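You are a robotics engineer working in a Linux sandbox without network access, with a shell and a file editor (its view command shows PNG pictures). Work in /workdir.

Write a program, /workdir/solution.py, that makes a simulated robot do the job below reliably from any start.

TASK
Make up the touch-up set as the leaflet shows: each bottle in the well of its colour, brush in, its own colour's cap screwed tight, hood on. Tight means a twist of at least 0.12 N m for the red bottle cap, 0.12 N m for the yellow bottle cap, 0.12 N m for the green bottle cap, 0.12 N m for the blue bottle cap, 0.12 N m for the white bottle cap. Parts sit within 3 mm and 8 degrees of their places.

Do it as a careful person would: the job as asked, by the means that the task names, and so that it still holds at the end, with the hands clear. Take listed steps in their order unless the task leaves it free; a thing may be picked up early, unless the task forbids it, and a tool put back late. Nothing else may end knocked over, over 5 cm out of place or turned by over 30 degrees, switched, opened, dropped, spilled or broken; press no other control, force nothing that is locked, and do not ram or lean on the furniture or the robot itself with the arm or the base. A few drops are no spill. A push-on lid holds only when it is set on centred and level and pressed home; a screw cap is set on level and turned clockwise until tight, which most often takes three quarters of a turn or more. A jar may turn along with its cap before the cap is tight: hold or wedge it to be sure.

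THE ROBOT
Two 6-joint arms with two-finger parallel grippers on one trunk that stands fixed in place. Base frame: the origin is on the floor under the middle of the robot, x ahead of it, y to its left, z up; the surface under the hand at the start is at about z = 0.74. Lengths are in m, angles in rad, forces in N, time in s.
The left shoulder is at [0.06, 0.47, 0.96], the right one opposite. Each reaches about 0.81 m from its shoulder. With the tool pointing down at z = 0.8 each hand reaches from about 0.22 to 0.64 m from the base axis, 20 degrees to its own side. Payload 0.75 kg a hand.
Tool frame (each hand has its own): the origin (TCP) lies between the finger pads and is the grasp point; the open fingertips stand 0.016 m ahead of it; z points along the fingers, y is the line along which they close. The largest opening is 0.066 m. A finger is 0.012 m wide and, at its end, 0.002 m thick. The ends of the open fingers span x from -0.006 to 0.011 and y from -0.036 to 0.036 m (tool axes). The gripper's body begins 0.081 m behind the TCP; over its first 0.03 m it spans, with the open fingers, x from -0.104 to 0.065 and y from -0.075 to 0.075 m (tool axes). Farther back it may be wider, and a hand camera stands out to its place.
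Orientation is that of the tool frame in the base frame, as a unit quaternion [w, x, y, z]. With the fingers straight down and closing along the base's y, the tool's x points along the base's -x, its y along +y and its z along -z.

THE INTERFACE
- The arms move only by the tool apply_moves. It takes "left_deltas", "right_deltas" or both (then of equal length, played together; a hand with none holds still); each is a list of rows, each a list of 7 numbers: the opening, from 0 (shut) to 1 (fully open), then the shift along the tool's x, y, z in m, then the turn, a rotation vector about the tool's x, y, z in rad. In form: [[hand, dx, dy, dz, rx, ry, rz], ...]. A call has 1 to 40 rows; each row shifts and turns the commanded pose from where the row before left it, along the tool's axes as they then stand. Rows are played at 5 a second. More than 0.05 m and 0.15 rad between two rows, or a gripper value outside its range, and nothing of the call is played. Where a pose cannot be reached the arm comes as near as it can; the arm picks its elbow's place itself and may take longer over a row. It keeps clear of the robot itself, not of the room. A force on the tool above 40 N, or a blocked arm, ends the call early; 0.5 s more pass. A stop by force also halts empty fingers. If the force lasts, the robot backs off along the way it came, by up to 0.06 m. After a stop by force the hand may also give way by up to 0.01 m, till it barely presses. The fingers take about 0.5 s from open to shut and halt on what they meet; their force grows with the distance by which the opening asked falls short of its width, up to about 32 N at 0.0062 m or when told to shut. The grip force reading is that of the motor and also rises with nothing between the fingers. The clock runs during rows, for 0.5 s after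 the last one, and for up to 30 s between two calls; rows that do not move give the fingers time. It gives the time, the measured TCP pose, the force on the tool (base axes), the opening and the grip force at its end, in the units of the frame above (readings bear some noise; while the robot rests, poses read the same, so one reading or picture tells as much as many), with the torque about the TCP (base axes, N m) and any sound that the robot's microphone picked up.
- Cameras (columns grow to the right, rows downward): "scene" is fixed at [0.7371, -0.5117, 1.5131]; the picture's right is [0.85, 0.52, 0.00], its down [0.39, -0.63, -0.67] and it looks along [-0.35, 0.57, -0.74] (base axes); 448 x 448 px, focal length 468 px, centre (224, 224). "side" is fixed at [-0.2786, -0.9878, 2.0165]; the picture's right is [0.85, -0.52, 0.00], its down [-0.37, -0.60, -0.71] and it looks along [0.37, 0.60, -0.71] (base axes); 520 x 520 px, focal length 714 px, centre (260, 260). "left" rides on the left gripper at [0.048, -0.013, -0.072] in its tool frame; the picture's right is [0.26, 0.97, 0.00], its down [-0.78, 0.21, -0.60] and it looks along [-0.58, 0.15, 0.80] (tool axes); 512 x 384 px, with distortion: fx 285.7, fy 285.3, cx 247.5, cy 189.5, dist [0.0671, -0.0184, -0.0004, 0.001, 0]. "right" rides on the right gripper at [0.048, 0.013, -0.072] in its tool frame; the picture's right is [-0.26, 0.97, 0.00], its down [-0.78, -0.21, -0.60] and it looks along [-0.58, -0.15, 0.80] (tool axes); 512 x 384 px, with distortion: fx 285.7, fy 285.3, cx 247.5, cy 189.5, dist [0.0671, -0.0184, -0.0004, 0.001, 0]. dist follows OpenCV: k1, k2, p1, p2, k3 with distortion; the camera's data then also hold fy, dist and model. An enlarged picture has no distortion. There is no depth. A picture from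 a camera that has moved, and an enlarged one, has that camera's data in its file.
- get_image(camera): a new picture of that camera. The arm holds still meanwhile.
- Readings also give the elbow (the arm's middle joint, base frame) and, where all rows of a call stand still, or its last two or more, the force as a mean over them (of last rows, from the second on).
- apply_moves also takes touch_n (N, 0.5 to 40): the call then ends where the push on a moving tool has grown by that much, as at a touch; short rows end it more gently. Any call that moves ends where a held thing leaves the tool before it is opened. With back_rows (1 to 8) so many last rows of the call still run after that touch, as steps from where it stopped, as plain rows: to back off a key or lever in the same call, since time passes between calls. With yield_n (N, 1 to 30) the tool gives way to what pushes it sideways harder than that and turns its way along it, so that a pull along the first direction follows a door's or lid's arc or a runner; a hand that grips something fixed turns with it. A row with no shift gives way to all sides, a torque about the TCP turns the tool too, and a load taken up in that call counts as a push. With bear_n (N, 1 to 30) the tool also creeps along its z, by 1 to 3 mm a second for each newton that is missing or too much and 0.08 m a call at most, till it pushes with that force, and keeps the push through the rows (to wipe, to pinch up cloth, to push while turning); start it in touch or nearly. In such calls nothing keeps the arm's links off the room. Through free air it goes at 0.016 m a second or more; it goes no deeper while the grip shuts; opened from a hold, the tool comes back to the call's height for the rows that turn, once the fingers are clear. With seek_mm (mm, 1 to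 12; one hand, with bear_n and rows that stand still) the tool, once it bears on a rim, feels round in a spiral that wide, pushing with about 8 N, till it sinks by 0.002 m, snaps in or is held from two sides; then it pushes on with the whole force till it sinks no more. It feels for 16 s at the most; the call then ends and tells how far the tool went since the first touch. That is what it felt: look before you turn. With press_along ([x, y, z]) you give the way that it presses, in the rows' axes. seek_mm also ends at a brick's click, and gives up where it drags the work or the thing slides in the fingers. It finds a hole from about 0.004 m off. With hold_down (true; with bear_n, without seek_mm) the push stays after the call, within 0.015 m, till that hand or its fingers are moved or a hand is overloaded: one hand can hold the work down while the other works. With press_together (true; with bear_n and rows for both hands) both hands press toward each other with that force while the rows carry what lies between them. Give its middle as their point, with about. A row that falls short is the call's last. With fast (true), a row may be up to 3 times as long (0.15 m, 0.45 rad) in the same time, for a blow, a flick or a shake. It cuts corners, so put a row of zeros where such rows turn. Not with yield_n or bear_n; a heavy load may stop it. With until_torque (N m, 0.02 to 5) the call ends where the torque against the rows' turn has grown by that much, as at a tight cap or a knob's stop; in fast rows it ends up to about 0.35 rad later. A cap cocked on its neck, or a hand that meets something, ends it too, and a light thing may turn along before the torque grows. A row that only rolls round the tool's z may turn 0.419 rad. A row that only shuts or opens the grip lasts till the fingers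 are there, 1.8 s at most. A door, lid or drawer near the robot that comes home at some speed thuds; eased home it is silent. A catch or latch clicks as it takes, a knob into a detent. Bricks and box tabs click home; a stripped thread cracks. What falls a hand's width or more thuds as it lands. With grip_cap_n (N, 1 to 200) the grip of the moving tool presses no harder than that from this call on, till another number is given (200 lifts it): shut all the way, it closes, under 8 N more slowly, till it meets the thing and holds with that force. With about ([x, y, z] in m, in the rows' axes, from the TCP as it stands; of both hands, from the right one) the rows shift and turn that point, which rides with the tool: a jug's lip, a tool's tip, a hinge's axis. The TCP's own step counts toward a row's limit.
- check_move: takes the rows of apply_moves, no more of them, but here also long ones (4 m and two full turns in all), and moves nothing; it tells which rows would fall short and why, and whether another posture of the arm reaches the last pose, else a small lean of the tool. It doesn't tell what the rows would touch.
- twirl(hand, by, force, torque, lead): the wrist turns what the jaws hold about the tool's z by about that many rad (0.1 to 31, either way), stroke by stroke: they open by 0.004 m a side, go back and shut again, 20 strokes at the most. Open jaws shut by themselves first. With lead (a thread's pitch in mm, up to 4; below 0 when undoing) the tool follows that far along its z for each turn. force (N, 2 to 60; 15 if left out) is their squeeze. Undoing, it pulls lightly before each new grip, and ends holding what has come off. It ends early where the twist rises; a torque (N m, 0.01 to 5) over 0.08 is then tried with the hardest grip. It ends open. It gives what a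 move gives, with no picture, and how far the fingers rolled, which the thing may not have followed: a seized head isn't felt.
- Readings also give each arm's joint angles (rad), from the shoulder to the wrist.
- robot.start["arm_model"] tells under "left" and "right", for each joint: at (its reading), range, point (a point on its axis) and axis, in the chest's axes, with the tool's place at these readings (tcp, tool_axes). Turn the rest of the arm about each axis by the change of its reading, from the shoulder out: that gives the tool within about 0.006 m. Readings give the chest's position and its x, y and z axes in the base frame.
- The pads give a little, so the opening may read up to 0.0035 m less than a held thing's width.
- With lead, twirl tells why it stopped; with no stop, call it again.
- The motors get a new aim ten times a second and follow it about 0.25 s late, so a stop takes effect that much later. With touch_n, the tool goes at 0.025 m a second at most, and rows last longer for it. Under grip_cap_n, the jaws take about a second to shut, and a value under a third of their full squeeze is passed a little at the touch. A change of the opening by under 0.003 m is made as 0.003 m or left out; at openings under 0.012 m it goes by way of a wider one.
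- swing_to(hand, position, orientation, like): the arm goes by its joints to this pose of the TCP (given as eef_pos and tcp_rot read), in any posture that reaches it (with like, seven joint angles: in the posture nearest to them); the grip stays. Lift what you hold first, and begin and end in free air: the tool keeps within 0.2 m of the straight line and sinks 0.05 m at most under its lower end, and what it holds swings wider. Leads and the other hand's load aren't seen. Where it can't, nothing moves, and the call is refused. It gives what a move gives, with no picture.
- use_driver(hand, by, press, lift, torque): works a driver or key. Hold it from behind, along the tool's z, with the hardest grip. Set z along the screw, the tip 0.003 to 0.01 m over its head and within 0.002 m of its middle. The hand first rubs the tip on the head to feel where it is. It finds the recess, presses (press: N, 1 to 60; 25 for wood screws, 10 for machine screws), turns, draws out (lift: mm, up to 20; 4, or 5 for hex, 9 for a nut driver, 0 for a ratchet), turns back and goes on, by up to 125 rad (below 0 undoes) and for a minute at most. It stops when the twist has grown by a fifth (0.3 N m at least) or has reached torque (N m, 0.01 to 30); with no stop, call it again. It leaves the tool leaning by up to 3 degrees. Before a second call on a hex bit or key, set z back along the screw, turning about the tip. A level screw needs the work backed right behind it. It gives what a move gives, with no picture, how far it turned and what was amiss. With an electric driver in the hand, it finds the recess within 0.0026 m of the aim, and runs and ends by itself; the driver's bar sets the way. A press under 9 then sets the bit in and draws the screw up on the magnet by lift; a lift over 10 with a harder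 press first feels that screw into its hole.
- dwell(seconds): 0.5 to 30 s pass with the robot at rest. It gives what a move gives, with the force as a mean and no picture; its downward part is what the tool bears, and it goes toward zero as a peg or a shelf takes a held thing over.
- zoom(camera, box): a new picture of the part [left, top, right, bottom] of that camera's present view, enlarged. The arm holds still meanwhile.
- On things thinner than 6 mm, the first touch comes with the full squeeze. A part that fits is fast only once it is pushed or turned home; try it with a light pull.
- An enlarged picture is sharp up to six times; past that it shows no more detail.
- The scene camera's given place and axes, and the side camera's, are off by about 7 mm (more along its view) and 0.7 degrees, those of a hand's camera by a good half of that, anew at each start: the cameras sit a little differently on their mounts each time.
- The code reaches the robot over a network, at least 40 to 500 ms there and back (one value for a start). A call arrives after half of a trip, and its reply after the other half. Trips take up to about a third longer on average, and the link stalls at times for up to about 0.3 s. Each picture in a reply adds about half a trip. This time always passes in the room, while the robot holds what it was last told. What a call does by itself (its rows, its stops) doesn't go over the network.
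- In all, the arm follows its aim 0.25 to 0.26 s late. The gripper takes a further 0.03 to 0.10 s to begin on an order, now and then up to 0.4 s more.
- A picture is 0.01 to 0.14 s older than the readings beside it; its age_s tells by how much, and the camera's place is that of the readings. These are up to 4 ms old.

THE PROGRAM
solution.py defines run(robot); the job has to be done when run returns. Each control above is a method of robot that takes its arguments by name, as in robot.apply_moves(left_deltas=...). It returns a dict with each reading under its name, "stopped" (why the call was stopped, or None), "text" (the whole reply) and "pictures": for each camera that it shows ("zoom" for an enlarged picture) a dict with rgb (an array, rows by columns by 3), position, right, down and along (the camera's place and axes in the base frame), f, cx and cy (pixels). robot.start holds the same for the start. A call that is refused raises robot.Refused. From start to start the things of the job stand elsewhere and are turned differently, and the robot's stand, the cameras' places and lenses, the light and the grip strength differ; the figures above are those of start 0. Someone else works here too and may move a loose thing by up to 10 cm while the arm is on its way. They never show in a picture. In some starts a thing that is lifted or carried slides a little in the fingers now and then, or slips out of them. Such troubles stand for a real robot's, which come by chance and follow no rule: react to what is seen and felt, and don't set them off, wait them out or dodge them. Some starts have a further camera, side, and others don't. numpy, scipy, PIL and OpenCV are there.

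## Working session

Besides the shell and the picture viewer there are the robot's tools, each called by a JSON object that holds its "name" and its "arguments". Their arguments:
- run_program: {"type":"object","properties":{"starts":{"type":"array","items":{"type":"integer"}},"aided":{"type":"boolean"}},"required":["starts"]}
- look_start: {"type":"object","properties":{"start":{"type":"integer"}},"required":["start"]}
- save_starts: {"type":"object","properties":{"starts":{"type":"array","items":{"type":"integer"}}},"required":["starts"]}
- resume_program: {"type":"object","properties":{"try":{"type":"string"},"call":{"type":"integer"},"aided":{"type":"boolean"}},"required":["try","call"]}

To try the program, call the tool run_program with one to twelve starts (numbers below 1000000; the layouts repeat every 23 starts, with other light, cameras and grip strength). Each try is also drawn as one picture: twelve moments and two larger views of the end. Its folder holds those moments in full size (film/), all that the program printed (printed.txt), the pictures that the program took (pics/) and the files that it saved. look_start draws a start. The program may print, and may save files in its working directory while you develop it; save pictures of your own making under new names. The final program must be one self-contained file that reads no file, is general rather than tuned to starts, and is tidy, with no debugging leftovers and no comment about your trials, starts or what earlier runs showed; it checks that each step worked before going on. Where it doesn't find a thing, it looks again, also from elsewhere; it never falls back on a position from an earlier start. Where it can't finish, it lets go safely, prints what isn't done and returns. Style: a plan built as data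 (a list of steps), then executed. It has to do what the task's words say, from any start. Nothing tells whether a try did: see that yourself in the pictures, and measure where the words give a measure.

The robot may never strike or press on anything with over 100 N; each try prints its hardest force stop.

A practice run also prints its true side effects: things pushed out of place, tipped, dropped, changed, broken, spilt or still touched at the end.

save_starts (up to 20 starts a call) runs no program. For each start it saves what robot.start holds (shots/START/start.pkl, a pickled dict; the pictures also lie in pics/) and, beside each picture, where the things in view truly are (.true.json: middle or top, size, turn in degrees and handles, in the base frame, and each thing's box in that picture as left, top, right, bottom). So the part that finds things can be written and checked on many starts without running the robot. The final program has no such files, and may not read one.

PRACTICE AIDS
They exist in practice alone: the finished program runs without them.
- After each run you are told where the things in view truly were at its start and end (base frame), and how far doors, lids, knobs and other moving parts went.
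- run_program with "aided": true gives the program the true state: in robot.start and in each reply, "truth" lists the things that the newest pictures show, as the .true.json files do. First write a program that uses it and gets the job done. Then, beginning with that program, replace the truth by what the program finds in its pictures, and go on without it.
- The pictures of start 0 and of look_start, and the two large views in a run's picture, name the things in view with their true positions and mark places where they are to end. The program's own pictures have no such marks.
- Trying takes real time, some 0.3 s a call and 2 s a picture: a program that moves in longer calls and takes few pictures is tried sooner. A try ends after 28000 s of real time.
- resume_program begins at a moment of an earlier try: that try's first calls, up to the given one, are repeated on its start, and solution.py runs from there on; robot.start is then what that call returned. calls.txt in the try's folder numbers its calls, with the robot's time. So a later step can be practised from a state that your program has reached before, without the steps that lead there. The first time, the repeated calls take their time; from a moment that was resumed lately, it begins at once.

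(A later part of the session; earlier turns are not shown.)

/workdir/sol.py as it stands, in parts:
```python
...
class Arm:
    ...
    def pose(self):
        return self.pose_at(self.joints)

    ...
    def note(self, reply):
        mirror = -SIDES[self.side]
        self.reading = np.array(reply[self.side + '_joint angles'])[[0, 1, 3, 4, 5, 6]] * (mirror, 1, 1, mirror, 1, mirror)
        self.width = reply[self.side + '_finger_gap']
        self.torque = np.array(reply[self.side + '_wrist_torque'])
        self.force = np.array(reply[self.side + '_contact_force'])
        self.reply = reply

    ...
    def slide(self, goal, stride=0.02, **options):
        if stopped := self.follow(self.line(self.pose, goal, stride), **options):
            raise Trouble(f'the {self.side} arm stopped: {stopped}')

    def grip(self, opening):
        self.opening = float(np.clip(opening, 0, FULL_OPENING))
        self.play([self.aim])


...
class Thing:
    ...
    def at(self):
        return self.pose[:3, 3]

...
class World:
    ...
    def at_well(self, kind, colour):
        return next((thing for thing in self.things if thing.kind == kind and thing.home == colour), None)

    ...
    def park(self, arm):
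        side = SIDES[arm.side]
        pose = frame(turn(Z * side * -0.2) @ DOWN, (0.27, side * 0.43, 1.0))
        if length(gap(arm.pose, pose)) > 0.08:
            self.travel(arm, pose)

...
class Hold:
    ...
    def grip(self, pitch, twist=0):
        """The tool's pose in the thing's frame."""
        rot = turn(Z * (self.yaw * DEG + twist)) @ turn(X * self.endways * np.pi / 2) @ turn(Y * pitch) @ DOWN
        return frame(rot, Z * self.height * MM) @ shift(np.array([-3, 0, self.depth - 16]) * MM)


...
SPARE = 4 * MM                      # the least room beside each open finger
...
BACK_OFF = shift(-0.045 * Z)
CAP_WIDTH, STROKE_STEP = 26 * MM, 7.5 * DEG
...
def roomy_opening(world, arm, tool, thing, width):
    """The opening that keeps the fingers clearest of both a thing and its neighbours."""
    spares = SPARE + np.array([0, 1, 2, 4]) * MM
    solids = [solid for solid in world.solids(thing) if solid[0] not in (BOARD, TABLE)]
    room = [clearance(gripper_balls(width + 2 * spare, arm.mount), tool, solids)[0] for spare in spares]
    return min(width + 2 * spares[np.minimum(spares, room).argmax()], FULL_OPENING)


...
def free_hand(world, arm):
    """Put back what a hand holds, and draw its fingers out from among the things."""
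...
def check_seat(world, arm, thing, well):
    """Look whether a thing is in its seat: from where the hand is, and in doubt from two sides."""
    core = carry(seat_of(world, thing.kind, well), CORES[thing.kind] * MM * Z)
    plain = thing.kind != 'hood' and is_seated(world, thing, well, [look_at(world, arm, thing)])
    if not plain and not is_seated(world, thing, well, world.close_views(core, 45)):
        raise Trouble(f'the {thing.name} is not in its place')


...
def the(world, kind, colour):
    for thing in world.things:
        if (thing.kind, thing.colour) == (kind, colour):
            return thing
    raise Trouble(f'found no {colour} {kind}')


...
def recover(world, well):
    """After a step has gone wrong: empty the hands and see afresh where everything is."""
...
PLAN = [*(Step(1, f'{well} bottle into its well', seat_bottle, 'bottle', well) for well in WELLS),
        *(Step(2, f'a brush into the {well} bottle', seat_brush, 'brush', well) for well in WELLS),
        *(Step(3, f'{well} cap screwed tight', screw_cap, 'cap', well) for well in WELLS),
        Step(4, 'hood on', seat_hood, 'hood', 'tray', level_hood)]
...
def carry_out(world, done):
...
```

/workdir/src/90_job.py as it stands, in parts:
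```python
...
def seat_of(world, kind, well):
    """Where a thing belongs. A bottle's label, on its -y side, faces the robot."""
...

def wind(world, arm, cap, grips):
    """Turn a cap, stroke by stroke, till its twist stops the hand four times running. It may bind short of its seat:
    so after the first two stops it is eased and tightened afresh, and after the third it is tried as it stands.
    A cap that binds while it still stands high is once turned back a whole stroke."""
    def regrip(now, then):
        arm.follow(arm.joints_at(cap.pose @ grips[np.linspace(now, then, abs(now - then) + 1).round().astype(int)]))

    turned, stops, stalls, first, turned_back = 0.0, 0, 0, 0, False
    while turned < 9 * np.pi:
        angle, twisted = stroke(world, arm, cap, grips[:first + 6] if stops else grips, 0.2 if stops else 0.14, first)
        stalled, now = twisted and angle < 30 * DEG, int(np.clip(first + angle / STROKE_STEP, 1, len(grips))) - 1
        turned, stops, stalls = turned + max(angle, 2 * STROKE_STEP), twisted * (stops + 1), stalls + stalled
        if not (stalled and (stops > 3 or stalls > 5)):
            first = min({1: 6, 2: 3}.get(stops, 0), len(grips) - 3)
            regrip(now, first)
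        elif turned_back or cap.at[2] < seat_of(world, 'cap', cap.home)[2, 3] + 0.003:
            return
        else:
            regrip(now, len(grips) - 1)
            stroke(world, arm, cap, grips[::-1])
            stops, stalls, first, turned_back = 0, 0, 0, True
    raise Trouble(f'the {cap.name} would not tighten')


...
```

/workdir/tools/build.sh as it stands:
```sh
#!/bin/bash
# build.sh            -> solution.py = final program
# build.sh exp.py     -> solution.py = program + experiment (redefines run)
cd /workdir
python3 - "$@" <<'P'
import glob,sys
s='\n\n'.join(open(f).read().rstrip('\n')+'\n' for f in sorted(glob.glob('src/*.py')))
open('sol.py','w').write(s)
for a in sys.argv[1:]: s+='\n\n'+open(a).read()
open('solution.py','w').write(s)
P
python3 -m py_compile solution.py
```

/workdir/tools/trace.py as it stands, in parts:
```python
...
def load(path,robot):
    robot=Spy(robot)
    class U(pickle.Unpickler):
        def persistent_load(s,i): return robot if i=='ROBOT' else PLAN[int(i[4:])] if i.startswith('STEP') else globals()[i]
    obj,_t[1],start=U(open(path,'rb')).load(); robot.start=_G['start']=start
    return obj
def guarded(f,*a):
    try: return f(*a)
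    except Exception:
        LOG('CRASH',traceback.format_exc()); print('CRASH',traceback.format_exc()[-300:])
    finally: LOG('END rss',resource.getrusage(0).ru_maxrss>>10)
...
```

```bash
cd /workdir; python3 - <<'P'
p='src/90_job.py'; s=open(p).read()
s=s.replace("""        elif turned_back or cap.at[2] < seat_of(world, 'cap', cap.home)[2, 3] + 0.003:
            return
""","""        elif turned_back or cap.at[2] < seat_of(world, 'cap', cap.home)[2, 3] + 0.003:
            return regrip(now, min(now + 3, len(grips) - 1))        # this frees a finger that clings to the cap
""")
s=s.replace("""    wind(world, arm, cap, grips)
    arm.slide(arm.pose @ BACK_OFF)
""","""    wind(world, arm, cap, grips)
    arm.grip(roomy_opening(world, arm, arm.pose, cap, CAP_WIDTH))
    arm.slide(arm.pose @ BACK_OFF)
""")
open(p,'w').write(s)
P
cat src/62_finding.py src/63_marks.py src/65_survey.py
```

```text
# ---------------------------------------------------------------- finding things by their colours

LOOK_NAMES = COLOURS + ('dark',)
UNKNOWN = 255
GRID = 5 * MM
SURE = 0.7                      # the merit of a match that needs no closer look

# Points within each kind, and the look that they have where it isn't the thing's own colour.
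PROBES = {'bottle': [(corners((-12, 0, 12), (-12, 0, 12), (-25, -12, 2, 15)), None), (ring(6, 24, 4), 'white')],
          'cap': [(np.vstack([ring(10.5, z, 8) for z in (-11, 0, 11)]), None)],
          'brush': [(np.vstack([ring(5.5, 17, 5), ring(5.5, 25, 5), corners((0,), (0,), np.arange(-13, 12, 4))]), None),
                    (corners((0,), (0,), np.arange(-24, -16, 1.3)), 'dark')],
          'hood': [(corners((-4.5, 4.5), (-22, -11, 0, 11, 22), (35, 46)), None)]}
# Points just outside each kind.
SHELLS = {'bottle': np.vstack([corners((-21, 21), (-10, 10), (-18, 12)), corners((-10, 10), (-21, 21), (-18, 12))]),
          'cap': np.vstack([ring(19, -7, 6), ring(19, 9, 6), ring(6, 20, 2), ring(6, -20, 2)]),
          'brush': np.vstack([ring(13, 21, 6), ring(8, -4, 4), ring(3, 33, 2)]),
          'hood': np.vstack([corners((-14, 14), (-18, 0, 18), (44,)), corners((0,), (-33, 33), (40, 46)), corners((0,), (-15, 15), (57,))])}
CORES = {'bottle': -5, 'cap': 0, 'brush': 21, 'hood': 40.5}       # the height of each kind's thickest part on its axis, mm
CORE_SIZES = {'bottle': 15, 'cap': 12, 'brush': 6.5, 'hood': 7}    # and its radius
# The ways in which each kind rests on a level top: the lean of its axis (degrees), and the height of its middle (mm).
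STANCES = {'bottle': ((0, 28.5), (90, 15)), 'cap': ((0, 13.5), (90, 13)), 'brush': ((90, 8), (180, 27)), 'hood': ((0, 49.5), (90, 28))}


def ramp(values, low, high):
    return np.clip((values - low) / (high - low), 0, 1)


def backdrop(tone, ground):
    """The tones of a ground round each pixel, leaving out what stands on it."""
    size = ground.shape[::-1]
    small, known = (cv2.resize(np.float32(image), (size[0] // 8, size[1] // 8), interpolation=cv2.INTER_AREA) for image in (tone, ground))
    known = known > 0.95
    if not known.any():
        return np.full_like(tone, np.nan)
    mean = usual = np.median(small[known], 0)
    for _ in range(3):
        weight = np.float32(known / (1 + (((small - mean) / (0.3, 0.08, 0.08)) ** 2).sum(-1)) ** 2)[..., None]
        mean = (cv2.GaussianBlur(small * weight, (0, 0), 5) + 1e-4 * usual) / (cv2.GaussianBlur(weight, (0, 0), 5)[..., None] + 1e-4)
    return cv2.resize(mean, size)


def classify(view, tray):
    """How much each pixel has each of the looks, in per cent; UNKNOWN where the bench itself might have that look."""
    tone = tones(view.rgb)
    light, redness, yellowness = np.moveaxis(tone, -1, 0)
    hidden, leaflet, case = view.cover(view.screens, 4), view.cover([(LEAFLET, tray)]), view.cover([(piece, tray) for piece in TRAY], 2)
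    board, table, free = view.cover([(BOARD, tray)], -1), view.cover([(TABLE, tray)], -3), ~(hidden | leaflet | case)
    wood, grey = backdrop(tone, board & free), backdrop(tone, table & ~board & free)
    clipped = view.rgb.max(-1) > 248
    warmth = np.maximum(wood[..., 1] + wood[..., 2], 0.3 * ~clipped)
    on_wood = ramp((redness + yellowness) / np.where(warmth > 0.06, warmth, np.nan), 0.8, 0.45)
    on_wood *= ramp(light - wood[..., 0] - 0.35 * case, -0.6, -0.35)
    headroom = np.minimum(tones(np.full(3, 255.0))[0] - grey[..., 0], 0.25)
    on_grey = ramp((light - grey[..., 0]) / np.where(headroom > 0.06, headroom, np.nan), 0.15, 0.8)
    plain = ramp(np.hypot(redness, yellowness), 0.3, 0.2)
    looks = np.stack([plain * np.where(board, on_wood, np.where(table, on_grey, np.nan)),
                      ramp(yellowness, -0.15, -0.3), ramp(np.minimum(-redness, yellowness), 0.03, 0.18),
                      ramp(yellowness - 0.5 * redness, 0.27, 0.42) * ramp(redness, -0.12, -0.04), ramp(redness, 0.3, 0.5),
                      plain * ramp(light - np.where(table & ~board & free, grey[..., 0], wood[..., 0]), -0.2, -0.5)], -1)
    strips = view.cover([(piece, tray) for piece in TRAY if piece.facing is not None], 2)
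    looks[(view.rgb[..., :2].min(-1) > 243) & (looks[..., 3] < 0.5), 3] = np.nan
    looks[hidden] = looks[leaflet | strips, :-1] = looks[case, -1] = np.nan
    return np.nan_to_num(looks * 100, nan=UNKNOWN).astype(np.uint8)


class Evidence:
    """What a set of views tells of the looks of points in space."""

    def __init__(self, world, views):
        self.views, self.tray = views, world.tray
        self.looks = [classify(view, world.tray) for view in views]
        self.depths = [view.depths([(piece, world.tray) for piece in BENCH if piece.planes is not None]) for view in views]
        for thing in world.things:
            self.explain(thing)
        axes = np.meshgrid(np.arange(-0.235, 0.16, GRID), np.arange(-0.5, 0.53, GRID), np.arange(-0.038, 0.085, GRID), indexing='ij')
        self.grid = carry(world.tray, np.stack(axes, -1))
        self.filled = self(self.grid)

    def explain(self, thing):
        """Count the pixels on a thing that has been found for no other."""
        for view, looks in zip(self.views, self.looks):
            if thing.kind == 'hood':
                looks[view.cover(thing.solids(), 2), LOOK_NAMES.index('white')] = UNKNOWN
            looks[view.cover([solid for solid in thing.solids() if solid[0].look], 2)] = UNKNOWN

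    def near(self, point):
        """The same, of only the views that show what lies round a point."""
        part = copy.copy(self)
        keep = [k for k, view in enumerate(self.views) if view.sees(point + corners(*[(-25, 25)] * 3)).any()]
        part.views, part.looks, part.depths = ([column[k] for k in keep] for column in (self.views, self.looks, self.depths))
        return part

    def __call__(self, points):
        """For each point and look, the share of the views in which it has that look; less where few show it."""
        flat = points.reshape(-1, 3)
        total, count = np.zeros((2, len(flat), len(LOOK_NAMES)), np.float32)
        for view, looks, depths in zip(self.views, self.looks, self.depths):
            pixels, depth = view.project(flat)
            seen = np.flatnonzero(view.inside(pixels))
            columns, rows = (pixels[seen] + 0.5).astype(int).T
            values, depth = looks[rows, columns], depth[seen]
            sharpness = np.minimum(view.f * MM / np.maximum(depth, 0.02), 1) ** 2 * (depth < depths[rows, columns] + MM)
            weight = np.float32(sharpness)[:, None] * (values != UNKNOWN)
            total[seen] += weight * values
            count[seen] += weight
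        return (total / (count + 0.15) / 100).reshape(*points.shape[:-1], -1)

    def score(self, kind, colour, poses):
        """How well a thing of this kind and colour would match the views in each pose (0 to 1).
        Glare and labels look white, so that counts in part for any colour."""
        points = np.vstack([points for points, _ in PROBES[kind]] + [SHELLS[kind]])
        looks = np.array([LOOK_NAMES.index(look or colour) for points, look in PROBES[kind] for _ in points])
        shares = self(points @ poses[:, :3, :3].transpose(0, 2, 1) + poses[:, None, :3, 3])
        inner = shares[:, np.arange(len(looks)), looks] * (1 + shares[:, :len(looks), 0] * (looks > 0))
        return np.minimum(inner, 1).mean(1) - 0.5 * shares[:, len(looks):, looks[0]].mean(1)

    def cores(self, kind, colour):
        """Points at which the thickest part of such a thing may lie, the likeliest first."""
        look, size = LOOK_NAMES.index(colour), CORE_SIZES[kind]
        full = ndimage.gaussian_filter(self.filled[..., look], 0.55 * size * MM / GRID, mode='constant')
        peaks = self.grid[(full == ndimage.maximum_filter(full, 3)) & (full > 0.12)]
        inner, outer = (self(peaks[:, None] + points)[..., look].mean(1)
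                        for points in (corners(*[(-0.5 * size, 0.5 * size)] * 3), ring(1.9 * size + 2, 0, 8)))
        heights = np.array([height + np.cos(lean * DEG) * CORES[kind] for lean, height in STANCES[kind]]) * MM
        aloft = abs((peaks[:, 2] - ground_under(self.tray, peaks))[:, None] - heights).min(1)
        rank = inner - 0.7 * outer - 0.3 * ramp(aloft, 0.008, 0.025)
        cores = []
        for k in np.argsort(-rank):
            if inner[k] > 0.15 and len(cores) < 12 and all(length(peaks[k] - core) > 0.015 for core in cores):
                cores.append(peaks[k])
        return cores


def ground_under(tray, points):
    flat = carry(inv(tray), points) * (1, 1, 0)
    return np.select([top.distance(flat + top.middle * Z) < 0 for top in (TRAY[0], BOARD)], (TRAY_Z, BOARD_Z), TABLE_Z)


def rest_poses(tray, kind, core):
    """Poses in which a thing would rest on the tray, the board or the table with its core over this point."""
    rots = [(yaw[:3, :3] @ turn(Y * lean * DEG), height) for lean, height in STANCES[kind] for yaw in YAWS[::3 if lean == 90 else 5]]
    return np.array([frame(rot, (*(core - rot[:, 2] * CORES[kind] * MM)[:2], ground_under(tray, core) + height * MM)) for rot, height in rots])


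def spread_about(thing, point, shifts, turns, axes=np.eye(3)):
    """The spread of a thing that may shift, and turn about a point on its axis (mm)."""
    lever = np.eye(6)
    lever[:3, 3:] = np.cross(thing[:3, 2] * point * MM, np.eye(3)).T
    return lever @ spread_of(shifts, turns, axes) @ lever.T


def climb(evidence, kind, colour, poses, freedom):
    """Better each pose's match by ever narrower random nudges. Returns those that end apart, best first, with their scores."""
    dice, count = np.random.default_rng(0), len(poses)
    for size in (1, 0.8, 0.6, 0.45, 0.3, 0.2):
        trials = np.repeat(poses, 20, 0)
        deltas = dice.normal(size=(len(trials), 6)) * freedom * size * np.repeat((0.6 * CORE_SIZES[kind] * MM, 20 * DEG), 3)
        deltas[::20] = 0
        core = trials[:, :3, 2] * CORES[kind] * MM
        trials[:, :3, :3] = Rotation.from_rotvec(deltas[:, 3:]).as_matrix() @ trials[:, :3, :3]
        trials[:, :3, 3] += deltas[:, :3] + core - trials[:, :3, 2] * CORES[kind] * MM
        scores = evidence.score(kind, colour, trials).reshape(count, -1)
        poses, scores = trials[scores.argmax(1) + 20 * np.arange(count)], scores.max(1)
    kept = []
    for k in np.argsort(-scores):
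        if all(poses[k, :3, 2] @ pose[:3, 2] < 0.95 or length(gap(pose, poses[k])[:3]) > 0.006 for pose, _ in kept):
            kept.append((poses[k], scores[k]))
    return kept


def best_views(views, thing, solids, most=5):
    """The views that show a thing largest."""
    points = carry(thing.pose, PROBES[thing.kind][0][0])
    worth = np.array([view.sees(points, solids).mean() * min(view.f * MM / length(view.eye - thing.at), 2) for view in views])
    return [views[k] for k in np.argsort(-worth)[:most] if worth[k] > 0.25]


def matches(world, evidence, kind, colour, cores, resting):
    """Things that match the views with their cores near these points, resting level or anyhow, each with its merit (0 to 1)."""
    guesses, solids = [], world.solids(opaque=True)
    rocks = kind == 'brush'
    for core in cores:
        part = evidence.near(core)
        if resting:
            poses, freedom = rest_poses(world.tray, kind, core), (1, 1, 0.3 * rocks, 0.4 * rocks, 0.4 * rocks, 1)
        else:
            poses = np.array([frame(rot, core - rot[:, 2] * CORES[kind] * MM) for rot in Rotation.random(300, random_state=0).as_matrix()])
            poses, freedom = poses[np.argsort(-part.score(kind, colour, poses))[:12]], 1
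        guesses += [(score, pose, part) for pose, score in climb(part, kind, colour, poses, freedom)[:4]]
    builds = (True, False) if kind == 'bottle' and colour in world.wound else (False,)
    for capped, (score, pose, part) in itertools.product(builds, sorted(guesses, key=lambda guess: -guess[0])[:6]):
        if score > 0.2:
            thing = Thing(kind, colour, pose, capped=capped)
            sizes = (2.5, 8) if not resting or rocks else ((3, 3, 1), (1, 1, 10))
            fit = fit_shape(thing.shape, pose, best_views(part.views, thing, solids), spread_about(pose, CORES[kind], *sizes), solids)
            thing.pose = fit.pose
            yield thing, 0.5 * part.score(kind, colour, fit.pose[None])[0] + 0.6 * fit.support * min(fit.count / 40, 1) + 0.08 * capped


def find(world, evidence, kind, colour):
    """The best match for a thing, if there is a passable one, and its merit."""
    cores = evidence.cores(kind, colour)
    best, most, log = None, 0.45, []
    for some, resting in ((cores[:2], True), (cores[2:], True), (cores[:4], False)):
        for thing, merit in matches(world, evidence, kind, colour, some, resting):
            merit -= 0.07 * (not resting)
            log.append(merit)
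            if merit > most:
                best, most = thing, merit
            if most > 0.76:
                break
        if most > SURE:
            break
    TRACE('find', None, (), f'{colour} {kind} {most:.2f} of ' + ' '.join(f'{m:.2f}' for m in log))
    return best, most


INVENTORY = ([('bottle', colour) for colour in COLOURS[1:]] + [('cap', colour) for colour in COLOURS[1:]]
             + [('hood', 'dark'), ('bottle', 'white'), ('cap', 'white')] + [('brush', 'white')] * len(COLOURS))


def missing(world):
    wanted = collections.Counter(INVENTORY)
    for thing in world.things:
        wanted.subtract([(thing.kind, thing.colour)] + [('cap', thing.colour), ('brush', 'white')] * thing.capped)
    return list(wanted.elements())


def find_things(world, views):
    """Look through the views for each thing whose place isn't known. Returns those found, each with its merit."""
    evidence, found = Evidence(world, views), []
    for kind, colour in missing(world):
        thing, merit = find(world, evidence, kind, colour) if (kind, colour) in missing(world) else (None, 0)
        if thing:
            world.things.append(thing)
            evidence.explain(thing)
            found.append((thing, merit))
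    return found
# ---------------------------------------------------------------- which way round a bottle or a cap is

def label_shows(view, pose, solids):
    """How plainly a view shows two lines of print on a bottle's -y side (over 1 for sure); not a number where it can't."""
    heights = np.arange(-6, 13.1, 0.5)
    points = carry(pose, corners(np.arange(-7, 8, 2), (-15,), heights)).reshape(8, -1, 3)
    if pose[:3, 1] @ unit(view.eye - pose[:3, 3]) > -0.2 or view.sees(points[::3, ::6].reshape(-1, 3), solids).mean() < 0.95:
        return np.nan
    pixels = view.project(points)[0]
    light = tones(view.sample(pixels).mean(0))[:, 0]
    paper, upper, between, lower, foot = (np.interp(z + np.arange(-3, 4) / 2, heights, light) for z in (10, 7, 3.3, -0.5, -3.6))
    shows = np.minimum(np.minimum(paper, between) - upper, np.minimum(between, foot) - lower).max() / 0.04
    sharpness = abs(np.linalg.det([(pixels[:, -1] - pixels[:, 0]).mean(0), unit((pixels[-1] - pixels[0]).mean(0))])) / np.ptp(heights)
    return shows if shows > 1 or sharpness > 0.8 else np.nan


def mouth_shows(view, pose, solids, end=-13.5, radius=11.7):
    """How plainly a view shows a hollow in a cap's end, or in another with this z and radius (over 1 for sure);
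    not a number where it can't."""
    way = carry(inv(pose), view.eye)
    inner, rim = carry(pose, ring(0.34 * radius, end, 12)), carry(pose, ring(radius, end, 12))
    if unit(way)[2] * np.sign(end) < 0.35 or view.f * MM / length(way) < 0.7 or view.sees(np.vstack([inner, rim]), solids).mean() < 0.8:
        return np.nan
    inner, rim = (tones(view.sample(view.project(points)[0]))[:, 0] for points in (inner, rim))
    return (np.percentile(rim, 60) - np.percentile(inner, 60)) / 0.5


# For each kind with a mark: the test, the way that the mark faces, and the turns that leave its outline as it was.
MARKS = {'bottle': (label_shows, -Y, YAWS[::6]), 'cap': (mouth_shows, -Z, [np.eye(4), spin(X * np.pi)])}


def orient(world, thing, views):
    """Turn a thing's pose the right way round, looking at the sides that the views don't show until its mark is seen."""
    test, facing, turns = MARKS[thing.kind]
    solids, shows = world.solids(thing, opaque=True), np.full(len(turns), np.nan)

    def more_views():
        yield from ((view, thing.pose) for view in views)
        for camera in world.fixed_cameras:
            yield refitted(world.gaze(camera, carry(thing.pose, SKINS[thing.kind] * 1.6)))
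        for k in np.argsort(np.nan_to_num(shows, nan=-9)):
            way = -(thing.pose @ turns[k])[:3, :3] @ facing
            arm = world.approach(thing.at, 0.2, unit(way * (1, 1, 0)), 0.65 * length(way[:2]), 0.6) if way[2] < 0.7 else None
            if arm:
                yield refitted(world.look(arm, carry(thing.pose, SKINS[thing.kind] * 1.6)))

    def refitted(view):
        return view, fit_shape(thing.shape, thing.pose, [view], spread_of(1.2, 1), solids).pose

    for count, (view, pose) in enumerate(more_views(), 1):
        shows = np.fmax(shows, [test(view, pose @ by, solids) for by in turns])
        thing.oriented = (shows > 1).any() or thing.kind == 'cap' and (shows < 0.6).any()
        if thing.oriented and count >= len(views):
            break
    TRACE('orient', None, (), f'{thing.name} {shows.round(1)} after {count - len(views)}')
    thing.pose = thing.pose @ turns[np.nan_to_num(shows, nan=0.95).argmax()]
# ---------------------------------------------------------------- looking round

# Views for the left hand, mirrored for the right: the point looked at (tray frame, mm), from how far (m),
# along which heading (degrees) and how far from straight down (rad).
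TOUR = [((0, 50), 0.30, -35, 0.50), ((0, 70), 0.23, 0, 0.45), ((-10, 70), 0.22, -60, 0.15), ((0, 40), 0.26, -90, 0.65),
        ((-130, 170), 0.28, -110, 0.45), ((-170, 390), 0.28, -90, 0.25), ((-180, 280), 0.30, 0, 0.15),
        ((-90, 380), 0.26, 20, 0.50), ((30, 400), 0.28, -60, 0.25), ((-40, 200), 0.28, 0, 0.60)]
CLOSE_TOUR = [((x, y), 0.23, -50 * (k % 3), 0.3) for k, (y, x) in enumerate(itertools.product((50, 180, 310, 430), (-190, -65, 60)))]


def guess_tray(view):
    """The pose in which the tray's row of colour strips shows best."""
    places = np.stack(np.meshgrid(np.arange(0.33, 0.75, 0.003), np.arange(-0.25, 0.3, 0.004), TRAY_Z), -1)[:, :, 0]
    guesses = []
    for yaw in np.arange(-4, 5) * 0.04:
        def tone(xs, k):
            offsets = corners(xs, (k - 2) * WELL_PITCH + np.array([-8, 8]), (0,)) @ turn(Z * yaw).T
            return tones(np.mean([view.sample(view.project(places + offset)[0]) for offset in offsets], 0))

        white, blue, green, yellow, red = (tone((-20, 20), k) - tone((0,), k) for k in range(len(COLOURS)))
        score = np.clip([white[..., 0], -blue[..., 2], -green[..., 1], yellow[..., 0], yellow[..., 2], red[..., 1]], 0.01, 1).prod(0)
        guesses.append((score.max(), frame(turn(Z * yaw), places.reshape(-1, 3)[score.argmax()])))
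    return max(guesses, key=lambda guess: guess[0])[1]


def find_tray(world):
    """Find the tray roughly, with the fixed cameras or else with a hand's."""
    middle = carry(world.tray, corners((-120, 120), (-200, 250), (0,)))

    def views():
        for camera in world.fixed_cameras:
            yield world.gaze(camera, middle)
        for x, arm in itertools.product((0.48, 0.6), world.arms.values()):
            if world.approach(np.array([x, 0.08 * SIDES[arm.side], TRAY_Z]), 0.34, X, arms=[arm]):
                yield world.look(arm)

    for view in views():
        fit = fit_shape(BENCH, guess_tray(view), [view], spread_of((5, 5, 8), (1.5, 1.5, 2)))
        TRACE('find tray', view, [(BENCH, fit.pose)], f'{fit.support:.2f} {fit.count}')
        if fit.support > 0.65 and fit.count > 60:
            world.calibration.guess = world.calibration.tray = frame(turn(Z * heading(fit.pose[:3, 0])), (*fit.pose[:2, 3], TRAY_Z))
            return
    raise Trouble('found no tray')


def tour(world, stops, pause=0):
    """Take each hand's camera to these stops and return the views."""
    views = []
    for arm, ((x, y), distance, bearing, slant) in itertools.product(world.arms.values(), stops):
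        side = SIDES[arm.side]
        if world.approach(carry(world.tray, np.array([x, y * side, -15]) * MM), distance, level(bearing * side * DEG), slant, arms=[arm]):
            if pause:
                world.robot.dwell(seconds=pause)
            views.append(world.look(arm))
            world.sight_tray(views[-1])
    return views


def fixed_views(world):
    """Views of the whole bench from the fixed cameras, each set right by how it shows the tray."""
    views = []
    world.use(None)
    for camera in list(world.fixed_cameras):
        view = world.gaze(camera, carry(world.tray, corners((-130, 40), (-140, 140), (0,))))
        fit = fit_well(BENCH, world.tray, [view], spread_of(14, 0.8), world.screens(), 4)
        TRACE('fixed', view, [(BENCH, fit.pose)], f'{fit.support:.2f} {fit.count}')
        if fit.support > 0.6 and fit.count > 50:
            view.pose = world.fixed_cameras[camera] = world.tray @ inv(fit.pose) @ view.pose
            views += [view] + [world.gaze(camera, carry(world.tray, corners((-220, 130), ys, (-30,))))
                               for ys in ((-460, -130), (-170, 170), (130, 490))]
        else:
            del world.fixed_cameras[camera]
    return views


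def survey(world):
    """Find each thing whose place isn't known, looking closer at doubtful ones and from elsewhere for missing ones."""
    views, fixed = tour(world, TOUR), fixed_views(world)
    looked_at, toured_close = [], False
    for rounds_left in (3, 2, 1, 0):
        views = [world.aligned(view) for view in views]
        doubtful = [thing for thing, merit in find_things(world, views + fixed)
                    if merit < (0.55 if not rounds_left or any(length(thing.at - point) < 0.02 for point in looked_at) else SURE)]
        world.things = [thing for thing in world.things if thing not in doubtful]
        if not missing(world) or not rounds_left:
            break
        new = [thing.at for thing in doubtful if all(length(thing.at - point) > 0.02 for point in looked_at)]
        if len(new) < len(missing(world)) and not toured_close:
            views, toured_close = views + tour(world, CLOSE_TOUR, 1), True
        for point in new:
            views += world.close_views(point, 60)
        looked_at += new
    world.unexplored = []
    for thing in world.loose():
        if thing.kind in MARKS:
            orient(world, thing, views + fixed)
    TRACE('survey', world)


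def set_up(world):
    """Find the tray, and how the cameras sit on the hands."""
    for arm in world.arms.values():
        arm.take_aim()
        world.park(arm)
        world.sight_fingers(arm)
    find_tray(world)
```

```bash
cd /workdir; cat src/20_shapes.py; grep -n "step\|TROUBLE" runs/042_start314/log.txt | tail -20; ls runs/042_start314/ck
```

```text
# ---------------------------------------------------------------- the things, in mm, each about its own middle

COLOURS = ('white', 'blue', 'green', 'yellow', 'red')
TABLE_Z, BOARD_Z, TRAY_Z = 0.740, 0.752, 0.782
WELL_PITCH = 50


def bottle_shape(colour):
    return [Piece(rounded((-15, 15), (-15, 15), (-28.5, 17.7), 3.1), colour, coarse=corners((-15, 15), (-15, 15), (-28.5, 17.3))),
            lathe([(8.73, 17.7), (8.73, 27.8)], 'pale'),
            disc(5.55, 27.8, 'dark')]


def cap_shape(colour, z=0):
    return [lathe([(12.8, z - 13.3), (12.8, z + 11.7), (11.3, z + 13.3)], colour),
            disc(11.3, z + 13.3, 'crease'),
            disc(10.5, z - 13.3, 'dark', -Z)]


def capped_shape(colour):
    return bottle_shape(colour)[:1] + cap_shape(colour, 33)[:2]


def brush_shape(look):
    """Its head is white, or shaded between the fingers."""
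    return [lathe([(8, 15), (8, 26), (7, 27)], look),
            disc(7, 27, 'crease' if look == 'white' else look),
            lathe([(2, 8), (4, 12), (4, 15)], look),
            lathe([(2, -15.6), (2, 8)], 'white'),
            lathe([(1, -26.7), (2.4, -22.5), (2.4, -15.6)], 'dark')]


def tray_shape():
    """The origin lies in the middle of the top, the wells along y."""
    pieces = [block((-23.8, 23.8), (-125.7, 125.7), (-20, -0.4), 'dark'), block((-27.7, 27.7), (-129.5, 129.5), (-29.2, -20), 'dark')]
    for k, colour in enumerate(COLOURS):
        y, look = (k - 2) * WELL_PITCH, 'bright' if colour == 'white' else colour
        pieces += [Piece(corners((side * 16.2, side * 23.3), (y - 15.1, y + 15.1), (0,)), look, Z) for side in (1, -1)]
        pieces.append(Piece(corners((-24.2,), (y - 21, y + 21), (-13.1, -3)), look, -X))
    return pieces


def rack_shape():
    """The rack and the cleats, which are fixed to the board round the tray."""
    pieces = [RACK_BAR]
    for side in (1, -1):
        pieces += [block((-115, -85), (side * 100, side * 110), (-30, 13.7)), block((-20, 20), (side * 131, side * 143), (-30, -21))]
        pieces += [block((end * 29, end * 41), (side * 95, side * 125), (-30, -21)) for end in (1, -1)]
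    return pieces + [Piece(ring(4.3, 13.75, 16) + np.array([-100, k * 40, 0]) * MM, 'dark', Z) for k in range(-2, 3)]


# The bench, in the tray's frame.
TRAY = tray_shape()
RACK_BAR = block((-115, -85), (-100, 100), (5.7, 13.7))
BOARD = block((-199, 120), (-360, 360), (-42, -30))
TABLE = block((-235, 600), (-900, 620), (-80, -42))
LEAFLET = Piece(np.vstack([corners((150, 400), (-250, 230), (-42,)), corners((290, 400), (-250, 230), (240,))]))
WALL = block((-900, 900), (620, 800), (-42, 900))
BENCH = TRAY + rack_shape() + [BOARD, LEAFLET, TABLE]


def finger_shape(opening):
    """Both fingers in the tool frame, `opening` m apart."""
    wedge = np.vstack([corners((-1.9, 8.1), (0, 1.7), (16,)), corners((-21.2, 18.8), (25.7,), (-38,)),
                       corners((-25.5, 21.2), (6.5, 26.1), (-50,))])
    bulge = np.vstack([ring(9.55, y, 16)[:, [0, 2, 1]] + np.array([x, 0, z]) * MM
                       for x, z in ((-16.4, -51.3), (17.65, -49.5)) for y in (6.6, 26.1)])
    foot = corners((-19, 21), (6, 26), (-81, -58))
    return [Piece((points + Y * opening / 2) * (1, side, 1), look)
            for side in (1, -1) for points, look in ((wedge, 'dark'), (bulge, 'dark'), (foot, None))]


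def hood_shape(_):
    """The long side lies along y."""
    return [Piece(rounded((-7, 7), (-24.9, 24.9), (31.5, 49.5), 3), 'dark', coarse=corners((-7, 7), (-25, 25), (31.5, 49.5))),
            block((-28, 28), (-130, 130), (-49.5, 31.5))]


def gripper_balls(opening, mount):
    """Points and balls that outline the gripper in the tool frame: rows of x, y, z and radius."""
    balls = []
    for z in (16, 11, 6, 0, -7, -15, -24, -34, -44, -54, -61):
        low, high = np.interp(z, (-61, -52, 16), (-21, -26, -1.9)), np.interp(z, (-61, -50, -38, 16), (22, 27, 20, 8.1))
        inner, outer = np.interp(z, (-50, 16), (6.5, 0)), np.interp(z, (-38, 16), (26, 1.7))
        xs, ys = np.linspace(low, high, 3 if z > -10 else 4), np.linspace(inner, outer, 2 if z > -10 else 3)
        rim = [(x, y) for x in xs for y in ys if x in xs[[0, -1]] or y in ys[[0, -1]]]
        balls += [(x, way * (y + opening / MM / 2), z, 0) for x, y in rim for way in (1, -1)]
    balls += [(x, y, -87, 12) for x in (-10, 10) for y in np.linspace(-67, 67, 7)]
    balls += [(x, y, z, 11) for x, z in ((-95, -107), (-99, -120), (-82, -112), (-68, -119), (-73, -131)) for y in (-12, 12)]
    balls += [(*carry(mount, -0.008 * Z) / MM, 14), (32, mount[1, 3] / MM, -90, 12), (-44, 0, -126, 16)]
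    balls += [(0, 0, z, 36) for z in (-125, -160, -200)]
    return np.array(balls) * MM


def skin(shape):
    """Points all over a shape's solids."""
    points = []
    for piece in shape:
        if piece.planes is not None:
            low, high = piece.box[0], piece.box[-1]
            counts = np.clip((high - low) / 0.008, 1, 12).astype(int) + 2
            grid = np.array(list(itertools.product(*map(np.linspace, low, high, counts))))
            ways = grid[((grid == low) | (grid == high)).any(1)] - piece.middle
            slopes = ways @ piece.planes[:, :3].T / -(piece.planes[:, :3] @ piece.middle + piece.planes[:, 3])
            points.append(piece.middle + ways / slopes.max(1, keepdims=True))
    return np.vstack(points)


SHAPES = {'bottle': bottle_shape, 'brush': brush_shape, 'cap': cap_shape, 'hood': hood_shape}
SKINS = {kind: skin(shape('white')) for kind, shape in SHAPES.items()}
195:[251 498s cpu150] step a brush into the blue bottle
213:[268 543s cpu169] step a brush into the yellow bottle
230:[287 578s cpu175] step a brush into the white bottle
250:[305 619s cpu192] step a brush into the red bottle
276:[338 712s cpu223] step green cap screwed tight
309:[405 874s cpu227] step blue cap screwed tight
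343:[480 1031s cpu230] step yellow cap screwed tight
377:[550 1189s cpu233] step white cap screwed tight
409:[630 1344s cpu236] step red cap screwed tight
445:[705 1497s cpu240] TROUBLE red cap screwed tight: the red cap is not in its place
492:[763 1605s cpu263] step red bottle into its well
512:[793 1662s cpu266] TROUBLE red bottle into its well: the red bottle is not where it was
585:[937 1952s cpu347] step red bottle into its well
589:[941 1961s cpu349] TROUBLE red bottle into its well: the red bottle is not where it was
662:[1074 2205s cpu437] step red bottle into its well
663:[1074 2205s cpu437] TROUBLE red bottle into its well: found no red bottle
736:[1214 2522s cpu533] step red bottle into its well
749:[1237 2588s cpu535] TROUBLE red bottle into its well: the red bottle is not in its place
822:[1368 2825s cpu624] step red bottle into its well
823:[1368 2825s cpu624] TROUBLE red bottle into its well: found no red bottle
0145.pkl
0161.pkl
0188.pkl
0203.pkl
0218.pkl
0233.pkl
0251.pkl
0268.pkl
0287.pkl
0305.pkl
0338.pkl
0405.pkl
0480.pkl
0550.pkl
0630.pkl
0763.pkl
0937.pkl
1074.pkl
1214.pkl
1368.pkl
```

```bash
cd /workdir; cat > /tmp/e32.py <<'P'
def exp(robot):
    world,done=load('/workdir/runs/042_start314/ck/0630.pkl',robot); robot=world.robot; arm=world.arms['left']
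    arm.note(robot.r.start); arm.aim,arm.aim_known,arm.lean=arm.reading,False,np.zeros(6); arm.opening=0
    other=world.arms['right']; other.note(robot.r.start); other.aim,other.aim_known,other.lean=other.reading,False,np.zeros(6)
    world.wound={'red','green','blue','yellow','white'}
    cap=the(world,'cap','red'); cap.home='red'; cap.pose=seat_of(world,'cap','red')
    arm.grip(CAP_WIDTH+2*SPARE)
    arm.slide(arm.pose@BACK_OFF)
    try: check_seat(world,arm,cap,'red'); print('seated')
    except Trouble as t:
        print(t); recover(world,'red')
        done-={o for o in done if not world.at_well(o.kind,o.well)}
    carry_out(world,done)
    for arm in world.arms.values(): free_hand(world,arm); world.park(arm)
    print([s.words for s in PLAN if s not in done])
def run(robot):
    _G['start']=None; guarded(exp,robot)
P
tools/build.sh tools/trace.py /tmp/e32.py
```

```text
(no output)
```

{"name": "resume_program", "arguments": {"try": "042_start314", "call": 695, "aided": true}}

```text
start 314: the program ran to its end; ended at 1789 s after 177 calls; force stops 0; side effects: none; picture: runs/046_start314/film.png
truly, at the start (base frame, m): red touch-up bottle middle [0.38, 0.388, 0.78], turned -65.0 degrees; brush insert middle [0.35, 0.284, 0.76], turned 88.0 degrees; yellow touch-up bottle middle [0.403, 0.336, 0.78], turned -83.0 degrees; brush insert middle [0.637, 0.288, 0.76], turned 161.0 degrees; green touch-up bottle middle [0.603, 0.346, 0.78], turned -96.0 degrees; brush insert middle [0.467, -0.034, 0.76], turned -152.0 degrees; blue touch-up bottle middle [0.611, 0.465, 0.78], turned 135.0 degrees; brush insert middle [0.525, -0.044, 0.76], turned 40.0 degrees; white touch-up bottle middle [0.47, 0.263, 0.78], turned -1.0 degrees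; brush insert middle [0.356, -0.193, 0.76], turned -81.0 degrees; clear hood middle [0.545, -0.204, 0.801], turned 179.0 degrees; red bottle cap middle [0.538, -0.12, 0.765], turned -179.0 degrees; yellow bottle cap middle [0.59, -0.136, 0.765], turned 150.0 degrees; green bottle cap middle [0.45, -0.103, 0.765], turned 141.0 degrees; blue bottle cap middle [0.575, -0.077, 0.765], turned 145.0 degrees; white bottle cap middle [0.351, -0.152, 0.765], turned -112.0 degrees
truly, at the end (base frame, m): red touch-up bottle middle [0.536, 0.23, 0.792], turned -89.0 degrees; yellow touch-up bottle middle [0.536, 0.18, 0.792], turned -91.0 degrees; green touch-up bottle middle [0.535, 0.131, 0.792], turned -90.0 degrees; blue touch-up bottle middle [0.536, 0.081, 0.792], turned -88.0 degrees; white touch-up bottle middle [0.535, 0.031, 0.792], turned -90.0 degrees; clear hood middle [0.536, 0.13, 0.813], turned 90.0 degrees; red bottle cap middle [0.536, 0.23, 0.824], turned -152.0 degrees; yellow bottle cap middle [0.536, 0.18, 0.824], turned -123.0 degrees; green bottle cap middle [0.535, 0.131, 0.824], turned 37.0 degrees; blue bottle cap middle [0.536, 0.081, 0.824], turned 153.0 degrees; white bottle cap middle [0.535, 0.031, 0.824], turned -60.0 degrees
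the red cap is not in its place
[]
```

```bash
cd /workdir; grep -v "pic [0-9]* tray\|steer" runs/046_start314/log.txt | cut -c1-220 | head -70
```

```text
[634 1483s cpu1] pic 1 locate red cap 0.11 78 0.12 [ -1.2 -13.1  -0.4   0.1  -0.   -0.2] | true-est [ 64.9  13.  -61.7] yaw 2 tilt 90
[634 1483s cpu1] pic 2 locate red cap 0.13 88 0.09 [ -0.6 -10.7  -0.4   0.1  -0.    0.1] | true-est [ 64.3  10.7 -56.7] yaw 2 tilt 90
[640 1497s cpu1] pic 3 locate red cap 0.08 139 0.10 [ 8.3 -1.2  0.3 -0.   0.1  0. ] | true-est [ 55.4   1.2 -62.3] yaw 2 tilt 90
[640 1497s cpu2] pic 4 locate red cap 0.07 163 0.09 [-6.  -6.7 -0.   0.1 -0.1  0. ] | true-est [ 69.7   6.7 -57. ] yaw 2 tilt 90
[646 1509s cpu2] pic 5 locate red bottle 0.29 48 0.14 [ 0.4  2.3  0.  -0.   0.   1.6] | true-est [ 62.8  29.7 -25.1] yaw -99 tilt 90
[688 1584s cpu9] pic 25 fixed 0.96 71
[692 1584s cpu9] pic 26 fixed 0.85 137
[695 1584s cpu18] find red bottle 0.87 of 0.74 0.74 0.87
[695 1584s cpu19] find dark hood 0.96 of 0.96
[695 1584s cpu19] orient red bottle [-0.3  nan  6.3 -1.1] after 0
[695 1584s cpu19] survey tray [536.1 124.3 782. ] -0.64 missing []
[695 1584s cpu19]     blue bottle blue [535.  75. 792.] axis [-0. -0.  1.] true-est [-1.1  6.4 -0.3] yaw -88 tilt 0
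[695 1584s cpu19]     green bottle green [537. 122. 791.] axis [-0. -0.  1.] true-est [-3.4  8.7  0.7] yaw -90 tilt 0
[695 1584s cpu19]     yellow bottle yellow [537. 174. 792.] axis [ 0.   -0.01  1.  ] true-est [-2.6  6.4 -0.2] yaw -91 tilt 0
[695 1584s cpu19]     blue cap blue [535.  75. 824.] axis [ 0. -0.  1.] true-est [-1.1  6.5 -0. ] yaw 153 tilt 0
[695 1584s cpu19]     green cap green [537. 122. 824.] axis [ 0. -0.  1.] true-est [-3.3  8.7 -0. ] yaw 37 tilt 0
[695 1584s cpu19]     white bottle white [536.  23. 792.] axis [-0. -0.  1.] true-est [-2.8  8.   0.2] yaw -90 tilt 0
[695 1584s cpu19]     brush yellow [537. 171. 805.] axis [-0. -0.  1.] untold
[695 1584s cpu19]     brush white [537.  23. 805.] axis [ 0. -0.  1.] untold
[695 1584s cpu19]     brush green [537. 122. 806.] axis [ 0. -0.  1.] untold
[695 1584s cpu19]     brush blue [534.  76. 806.] axis [0. 0. 1.] untold
[695 1584s cpu19]     yellow cap yellow [537. 173. 824.] axis [ 0. -0.  1.] true-est [-2.6  6.5 -0. ] yaw -123 tilt 0
[695 1584s cpu19]     white cap white [536.  23. 824.] axis [ 0. -0.  1.] true-est [-2.7  8.1 -0. ] yaw -60 tilt 0
[695 1584s cpu19]     red bottle None [604. 250. 767.] axis [ 0.03 -1.    0.  ] true-est [-3.6  6.1 -0. ] yaw -99 tilt 90
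[695 1584s cpu19]     hood None [ 543. -211.  801.] axis [0. 0. 1.] true-est [ 1.6  7.3 -0.1] yaw 179 tilt 0
[695 1584s cpu19] step red bottle into its well
[695 1584s cpu19] plan red bottle 36.4 left w30 tilt8>8 to [0.363 0.057 0.767] | left w30 tilt45>45 to [0.427 0.426 0.781] | left w30 tilt0>0 to [0.537 0.224 0.792] checks 17
[697 1600s cpu20] pic 27 locate red bottle 0.82 135 0.51 [-0.4  0.4 -0.3  0.1 -0.   0.4] | true-est [-3.1  5.7  0.3] yaw -99 tilt 90
[699 1603s cpu20] at grip [-1.4  0.1 -1.   0.1  0.3  0.4]
[700 1604s cpu20] take red bottle width 29.4 of 30.0 open 38
[703 1613s cpu20] pic 28 load red bottle 0.93 122 1 [-2.1 -0.2  0.4  0.3  0.9 -0.5] | true-est [-1.6  5.4  2.2] yaw -24 tilt 90
[705 1616s cpu20] down [ 0.1 -1.7  1.6 -0.5 -0.3 -0.1]
[707 1618s cpu20] plan red bottle 23.5 left w30 tilt45>45 to [0.427 0.426 0.781] | left w30 tilt0>0 to [0.537 0.224 0.792] checks 8
[709 1622s cpu21] pic 29 locate red bottle 0.75 100 0.62 [ 0.9  1.3 -0.8  0.1 -0.   0.1] | true-est [-1.3  5.4  0.7] yaw 89 tilt 90
[711 1625s cpu21] at grip [-0.6  0.7 -0.1  0.   0.4  0.2]
[712 1626s cpu21] take red bottle width 29.4 of 30.0 open 46
[715 1633s cpu21] pic 30 load red bottle 0.72 84 1 [ 0.9 -0.2 -0.1 -0.1  0.4 -0.2] | true-est [-4.8  4.6  0.9] yaw 0 tilt 0
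[717 1636s cpu21] down [ 1.   0.5  0.2  0.  -0.2 -0. ]
[719 1639s cpu21] plan red bottle 10.2 left w30 tilt0>0 to [0.537 0.224 0.792] checks 4
[721 1642s cpu22] pic 31 locate red bottle 0.79 99 0.68 [-0.4 -1.5 -1.1  0.2 -0.2  0. ] | true-est [-5.1  4.9  0.5] yaw 0 tilt 0
[723 1645s cpu22] at grip [ 1.1  0.2  0.4  0.2  0.  -0.1]
[724 1646s cpu22] take red bottle width 29.4 of 30.0 open 46
[727 1652s cpu22] pic 32 load red bottle 0.79 91 1 [-0.1 -0.3  0.8 -0.3  0.   0.1] | true-est [-3.5  6.4  1.7] yaw -90 tilt 1
[734 1660s cpu23] pic 34 locate red bottle 0.78 82 0.64 [ 0.3 -0.1 -0.5  0.1  0.  -0.5] | true-est [-2.5  6.7  0.4] yaw -90 tilt 0
[740 1671s cpu23] pic 35 locate red bottle 0.74 49 0.68 [ 0.4 -0.1  0.5  0.   0.1 -0.9] | true-est [-2.7  6.7 -0.6] yaw -90 tilt 0
[740 1671s cpu24] pic 36 locate red cap 0.40 184 0.29 [-0.8 -0.7 -0.2  0.   0.  -0. ] | true-est [-1.9  7.4 -4.8] yaw -153 tilt 0
[740 1671s cpu24] pic 37 locate red cap 0.70 184 0.66 [ 0.2  0.1  0.8  0.  -0.   0. ] | true-est [-2.9  6.7 -0.9] yaw -153 tilt 0
[740 1671s cpu24] step a brush into the red bottle
[740 1671s cpu24] step red cap screwed tight
[742 1674s cpu24] pic 38 locate red cap 0.71 87 0.62 [ 0.  -0.  -0.2  0.  -0.   0.1] | true-est [-3.   6.7 -0.7] yaw -153 tilt 0
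[742 1674s cpu24] strokes left 28 tilt 8
[745 1678s cpu24] stroke 6 of 202.5 from 0 stopped in row 3 (left hand): the torque w 24.6 T [ 0.04  0.11 -0.23] F [ 8.8 -2.7  6.3] h 0.7
[751 1689s cpu24] stroke 6 of 82.5 from 6 stopped in row 9 (left hand): the torque w 24.3 T [ 0.11  0.12 -0.05] F [ 6.1 -2.9  3.2] h 0.6
[757 1698s cpu24] stroke 1 of 60.0 from 3 stopped in row 6 (left hand): the torque w 24.6 T [ 0.09  0.16 -0.13] F [ 9.3 -3.1  6.8] h 0.6
[762 1705s cpu24] stroke 23 of 37.5 from 0 stopped in row 6 (left hand): the torque w 24.6 T [ 0.17  0.22 -0.17] F [ 9.7 -3.2  7.1] h 0.6
[768 1713s cpu24] pic 39 locate red cap 0.55 86 0.51 [ 0.7 -2.  -0.1  0.   0.   0.1] | true-est [-2.4  7.7 -4.9] yaw -153 tilt 0
[768 1713s cpu24] step hood on
[768 1713s cpu26] plan hood 22.0 right w50 tilt0>0 to [ 0.377 -0.054  0.802] | left w50 tilt23>22 to [0.536 0.124 0.813] checks 56
[772 1722s cpu27] pic 41 locate hood 1.00 114 1.00 [ 1.   0.5 -0.8  0.3  0.   0.2] | true-est [0.6 6.7 0.7] yaw 179 tilt 0
[774 1726s cpu27] at grip [-1.3 -0.5  0.2  0.2  0.1 -0.1]
[775 1727s cpu27] take hood width 49.6 of 50.0 open 66
[779 1735s cpu27] down [-1.3 -2.1 -1.5 -0.1  0.2  0.1]
[781 1738s cpu28] plan hood 11.5 left w50 tilt23>22 to [0.536 0.124 0.813] checks 4
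[785 1748s cpu28] pic 43 locate hood 1.00 111 1.00 [ 1.1  2.6 -0.8  0.  -0.2 -0.4] | true-est [-0.1  4.3  0.3] yaw 90 tilt 0
[787 1751s cpu28] at grip [ 0.1  0.   0.1 -0.4  0.   0.4]
[788 1752s cpu28] take hood width 49.6 of 50.0 open 66
[806 1785s cpu30] pic 45 locate hood 0.99 320 0.98 [ 1.8 -0.5  0.7  0.2 -0.2  0.2] | true-est [-2.1  6.2 -0.8] yaw 90 tilt 0
[807 1789s cpu30] END rss 317
```

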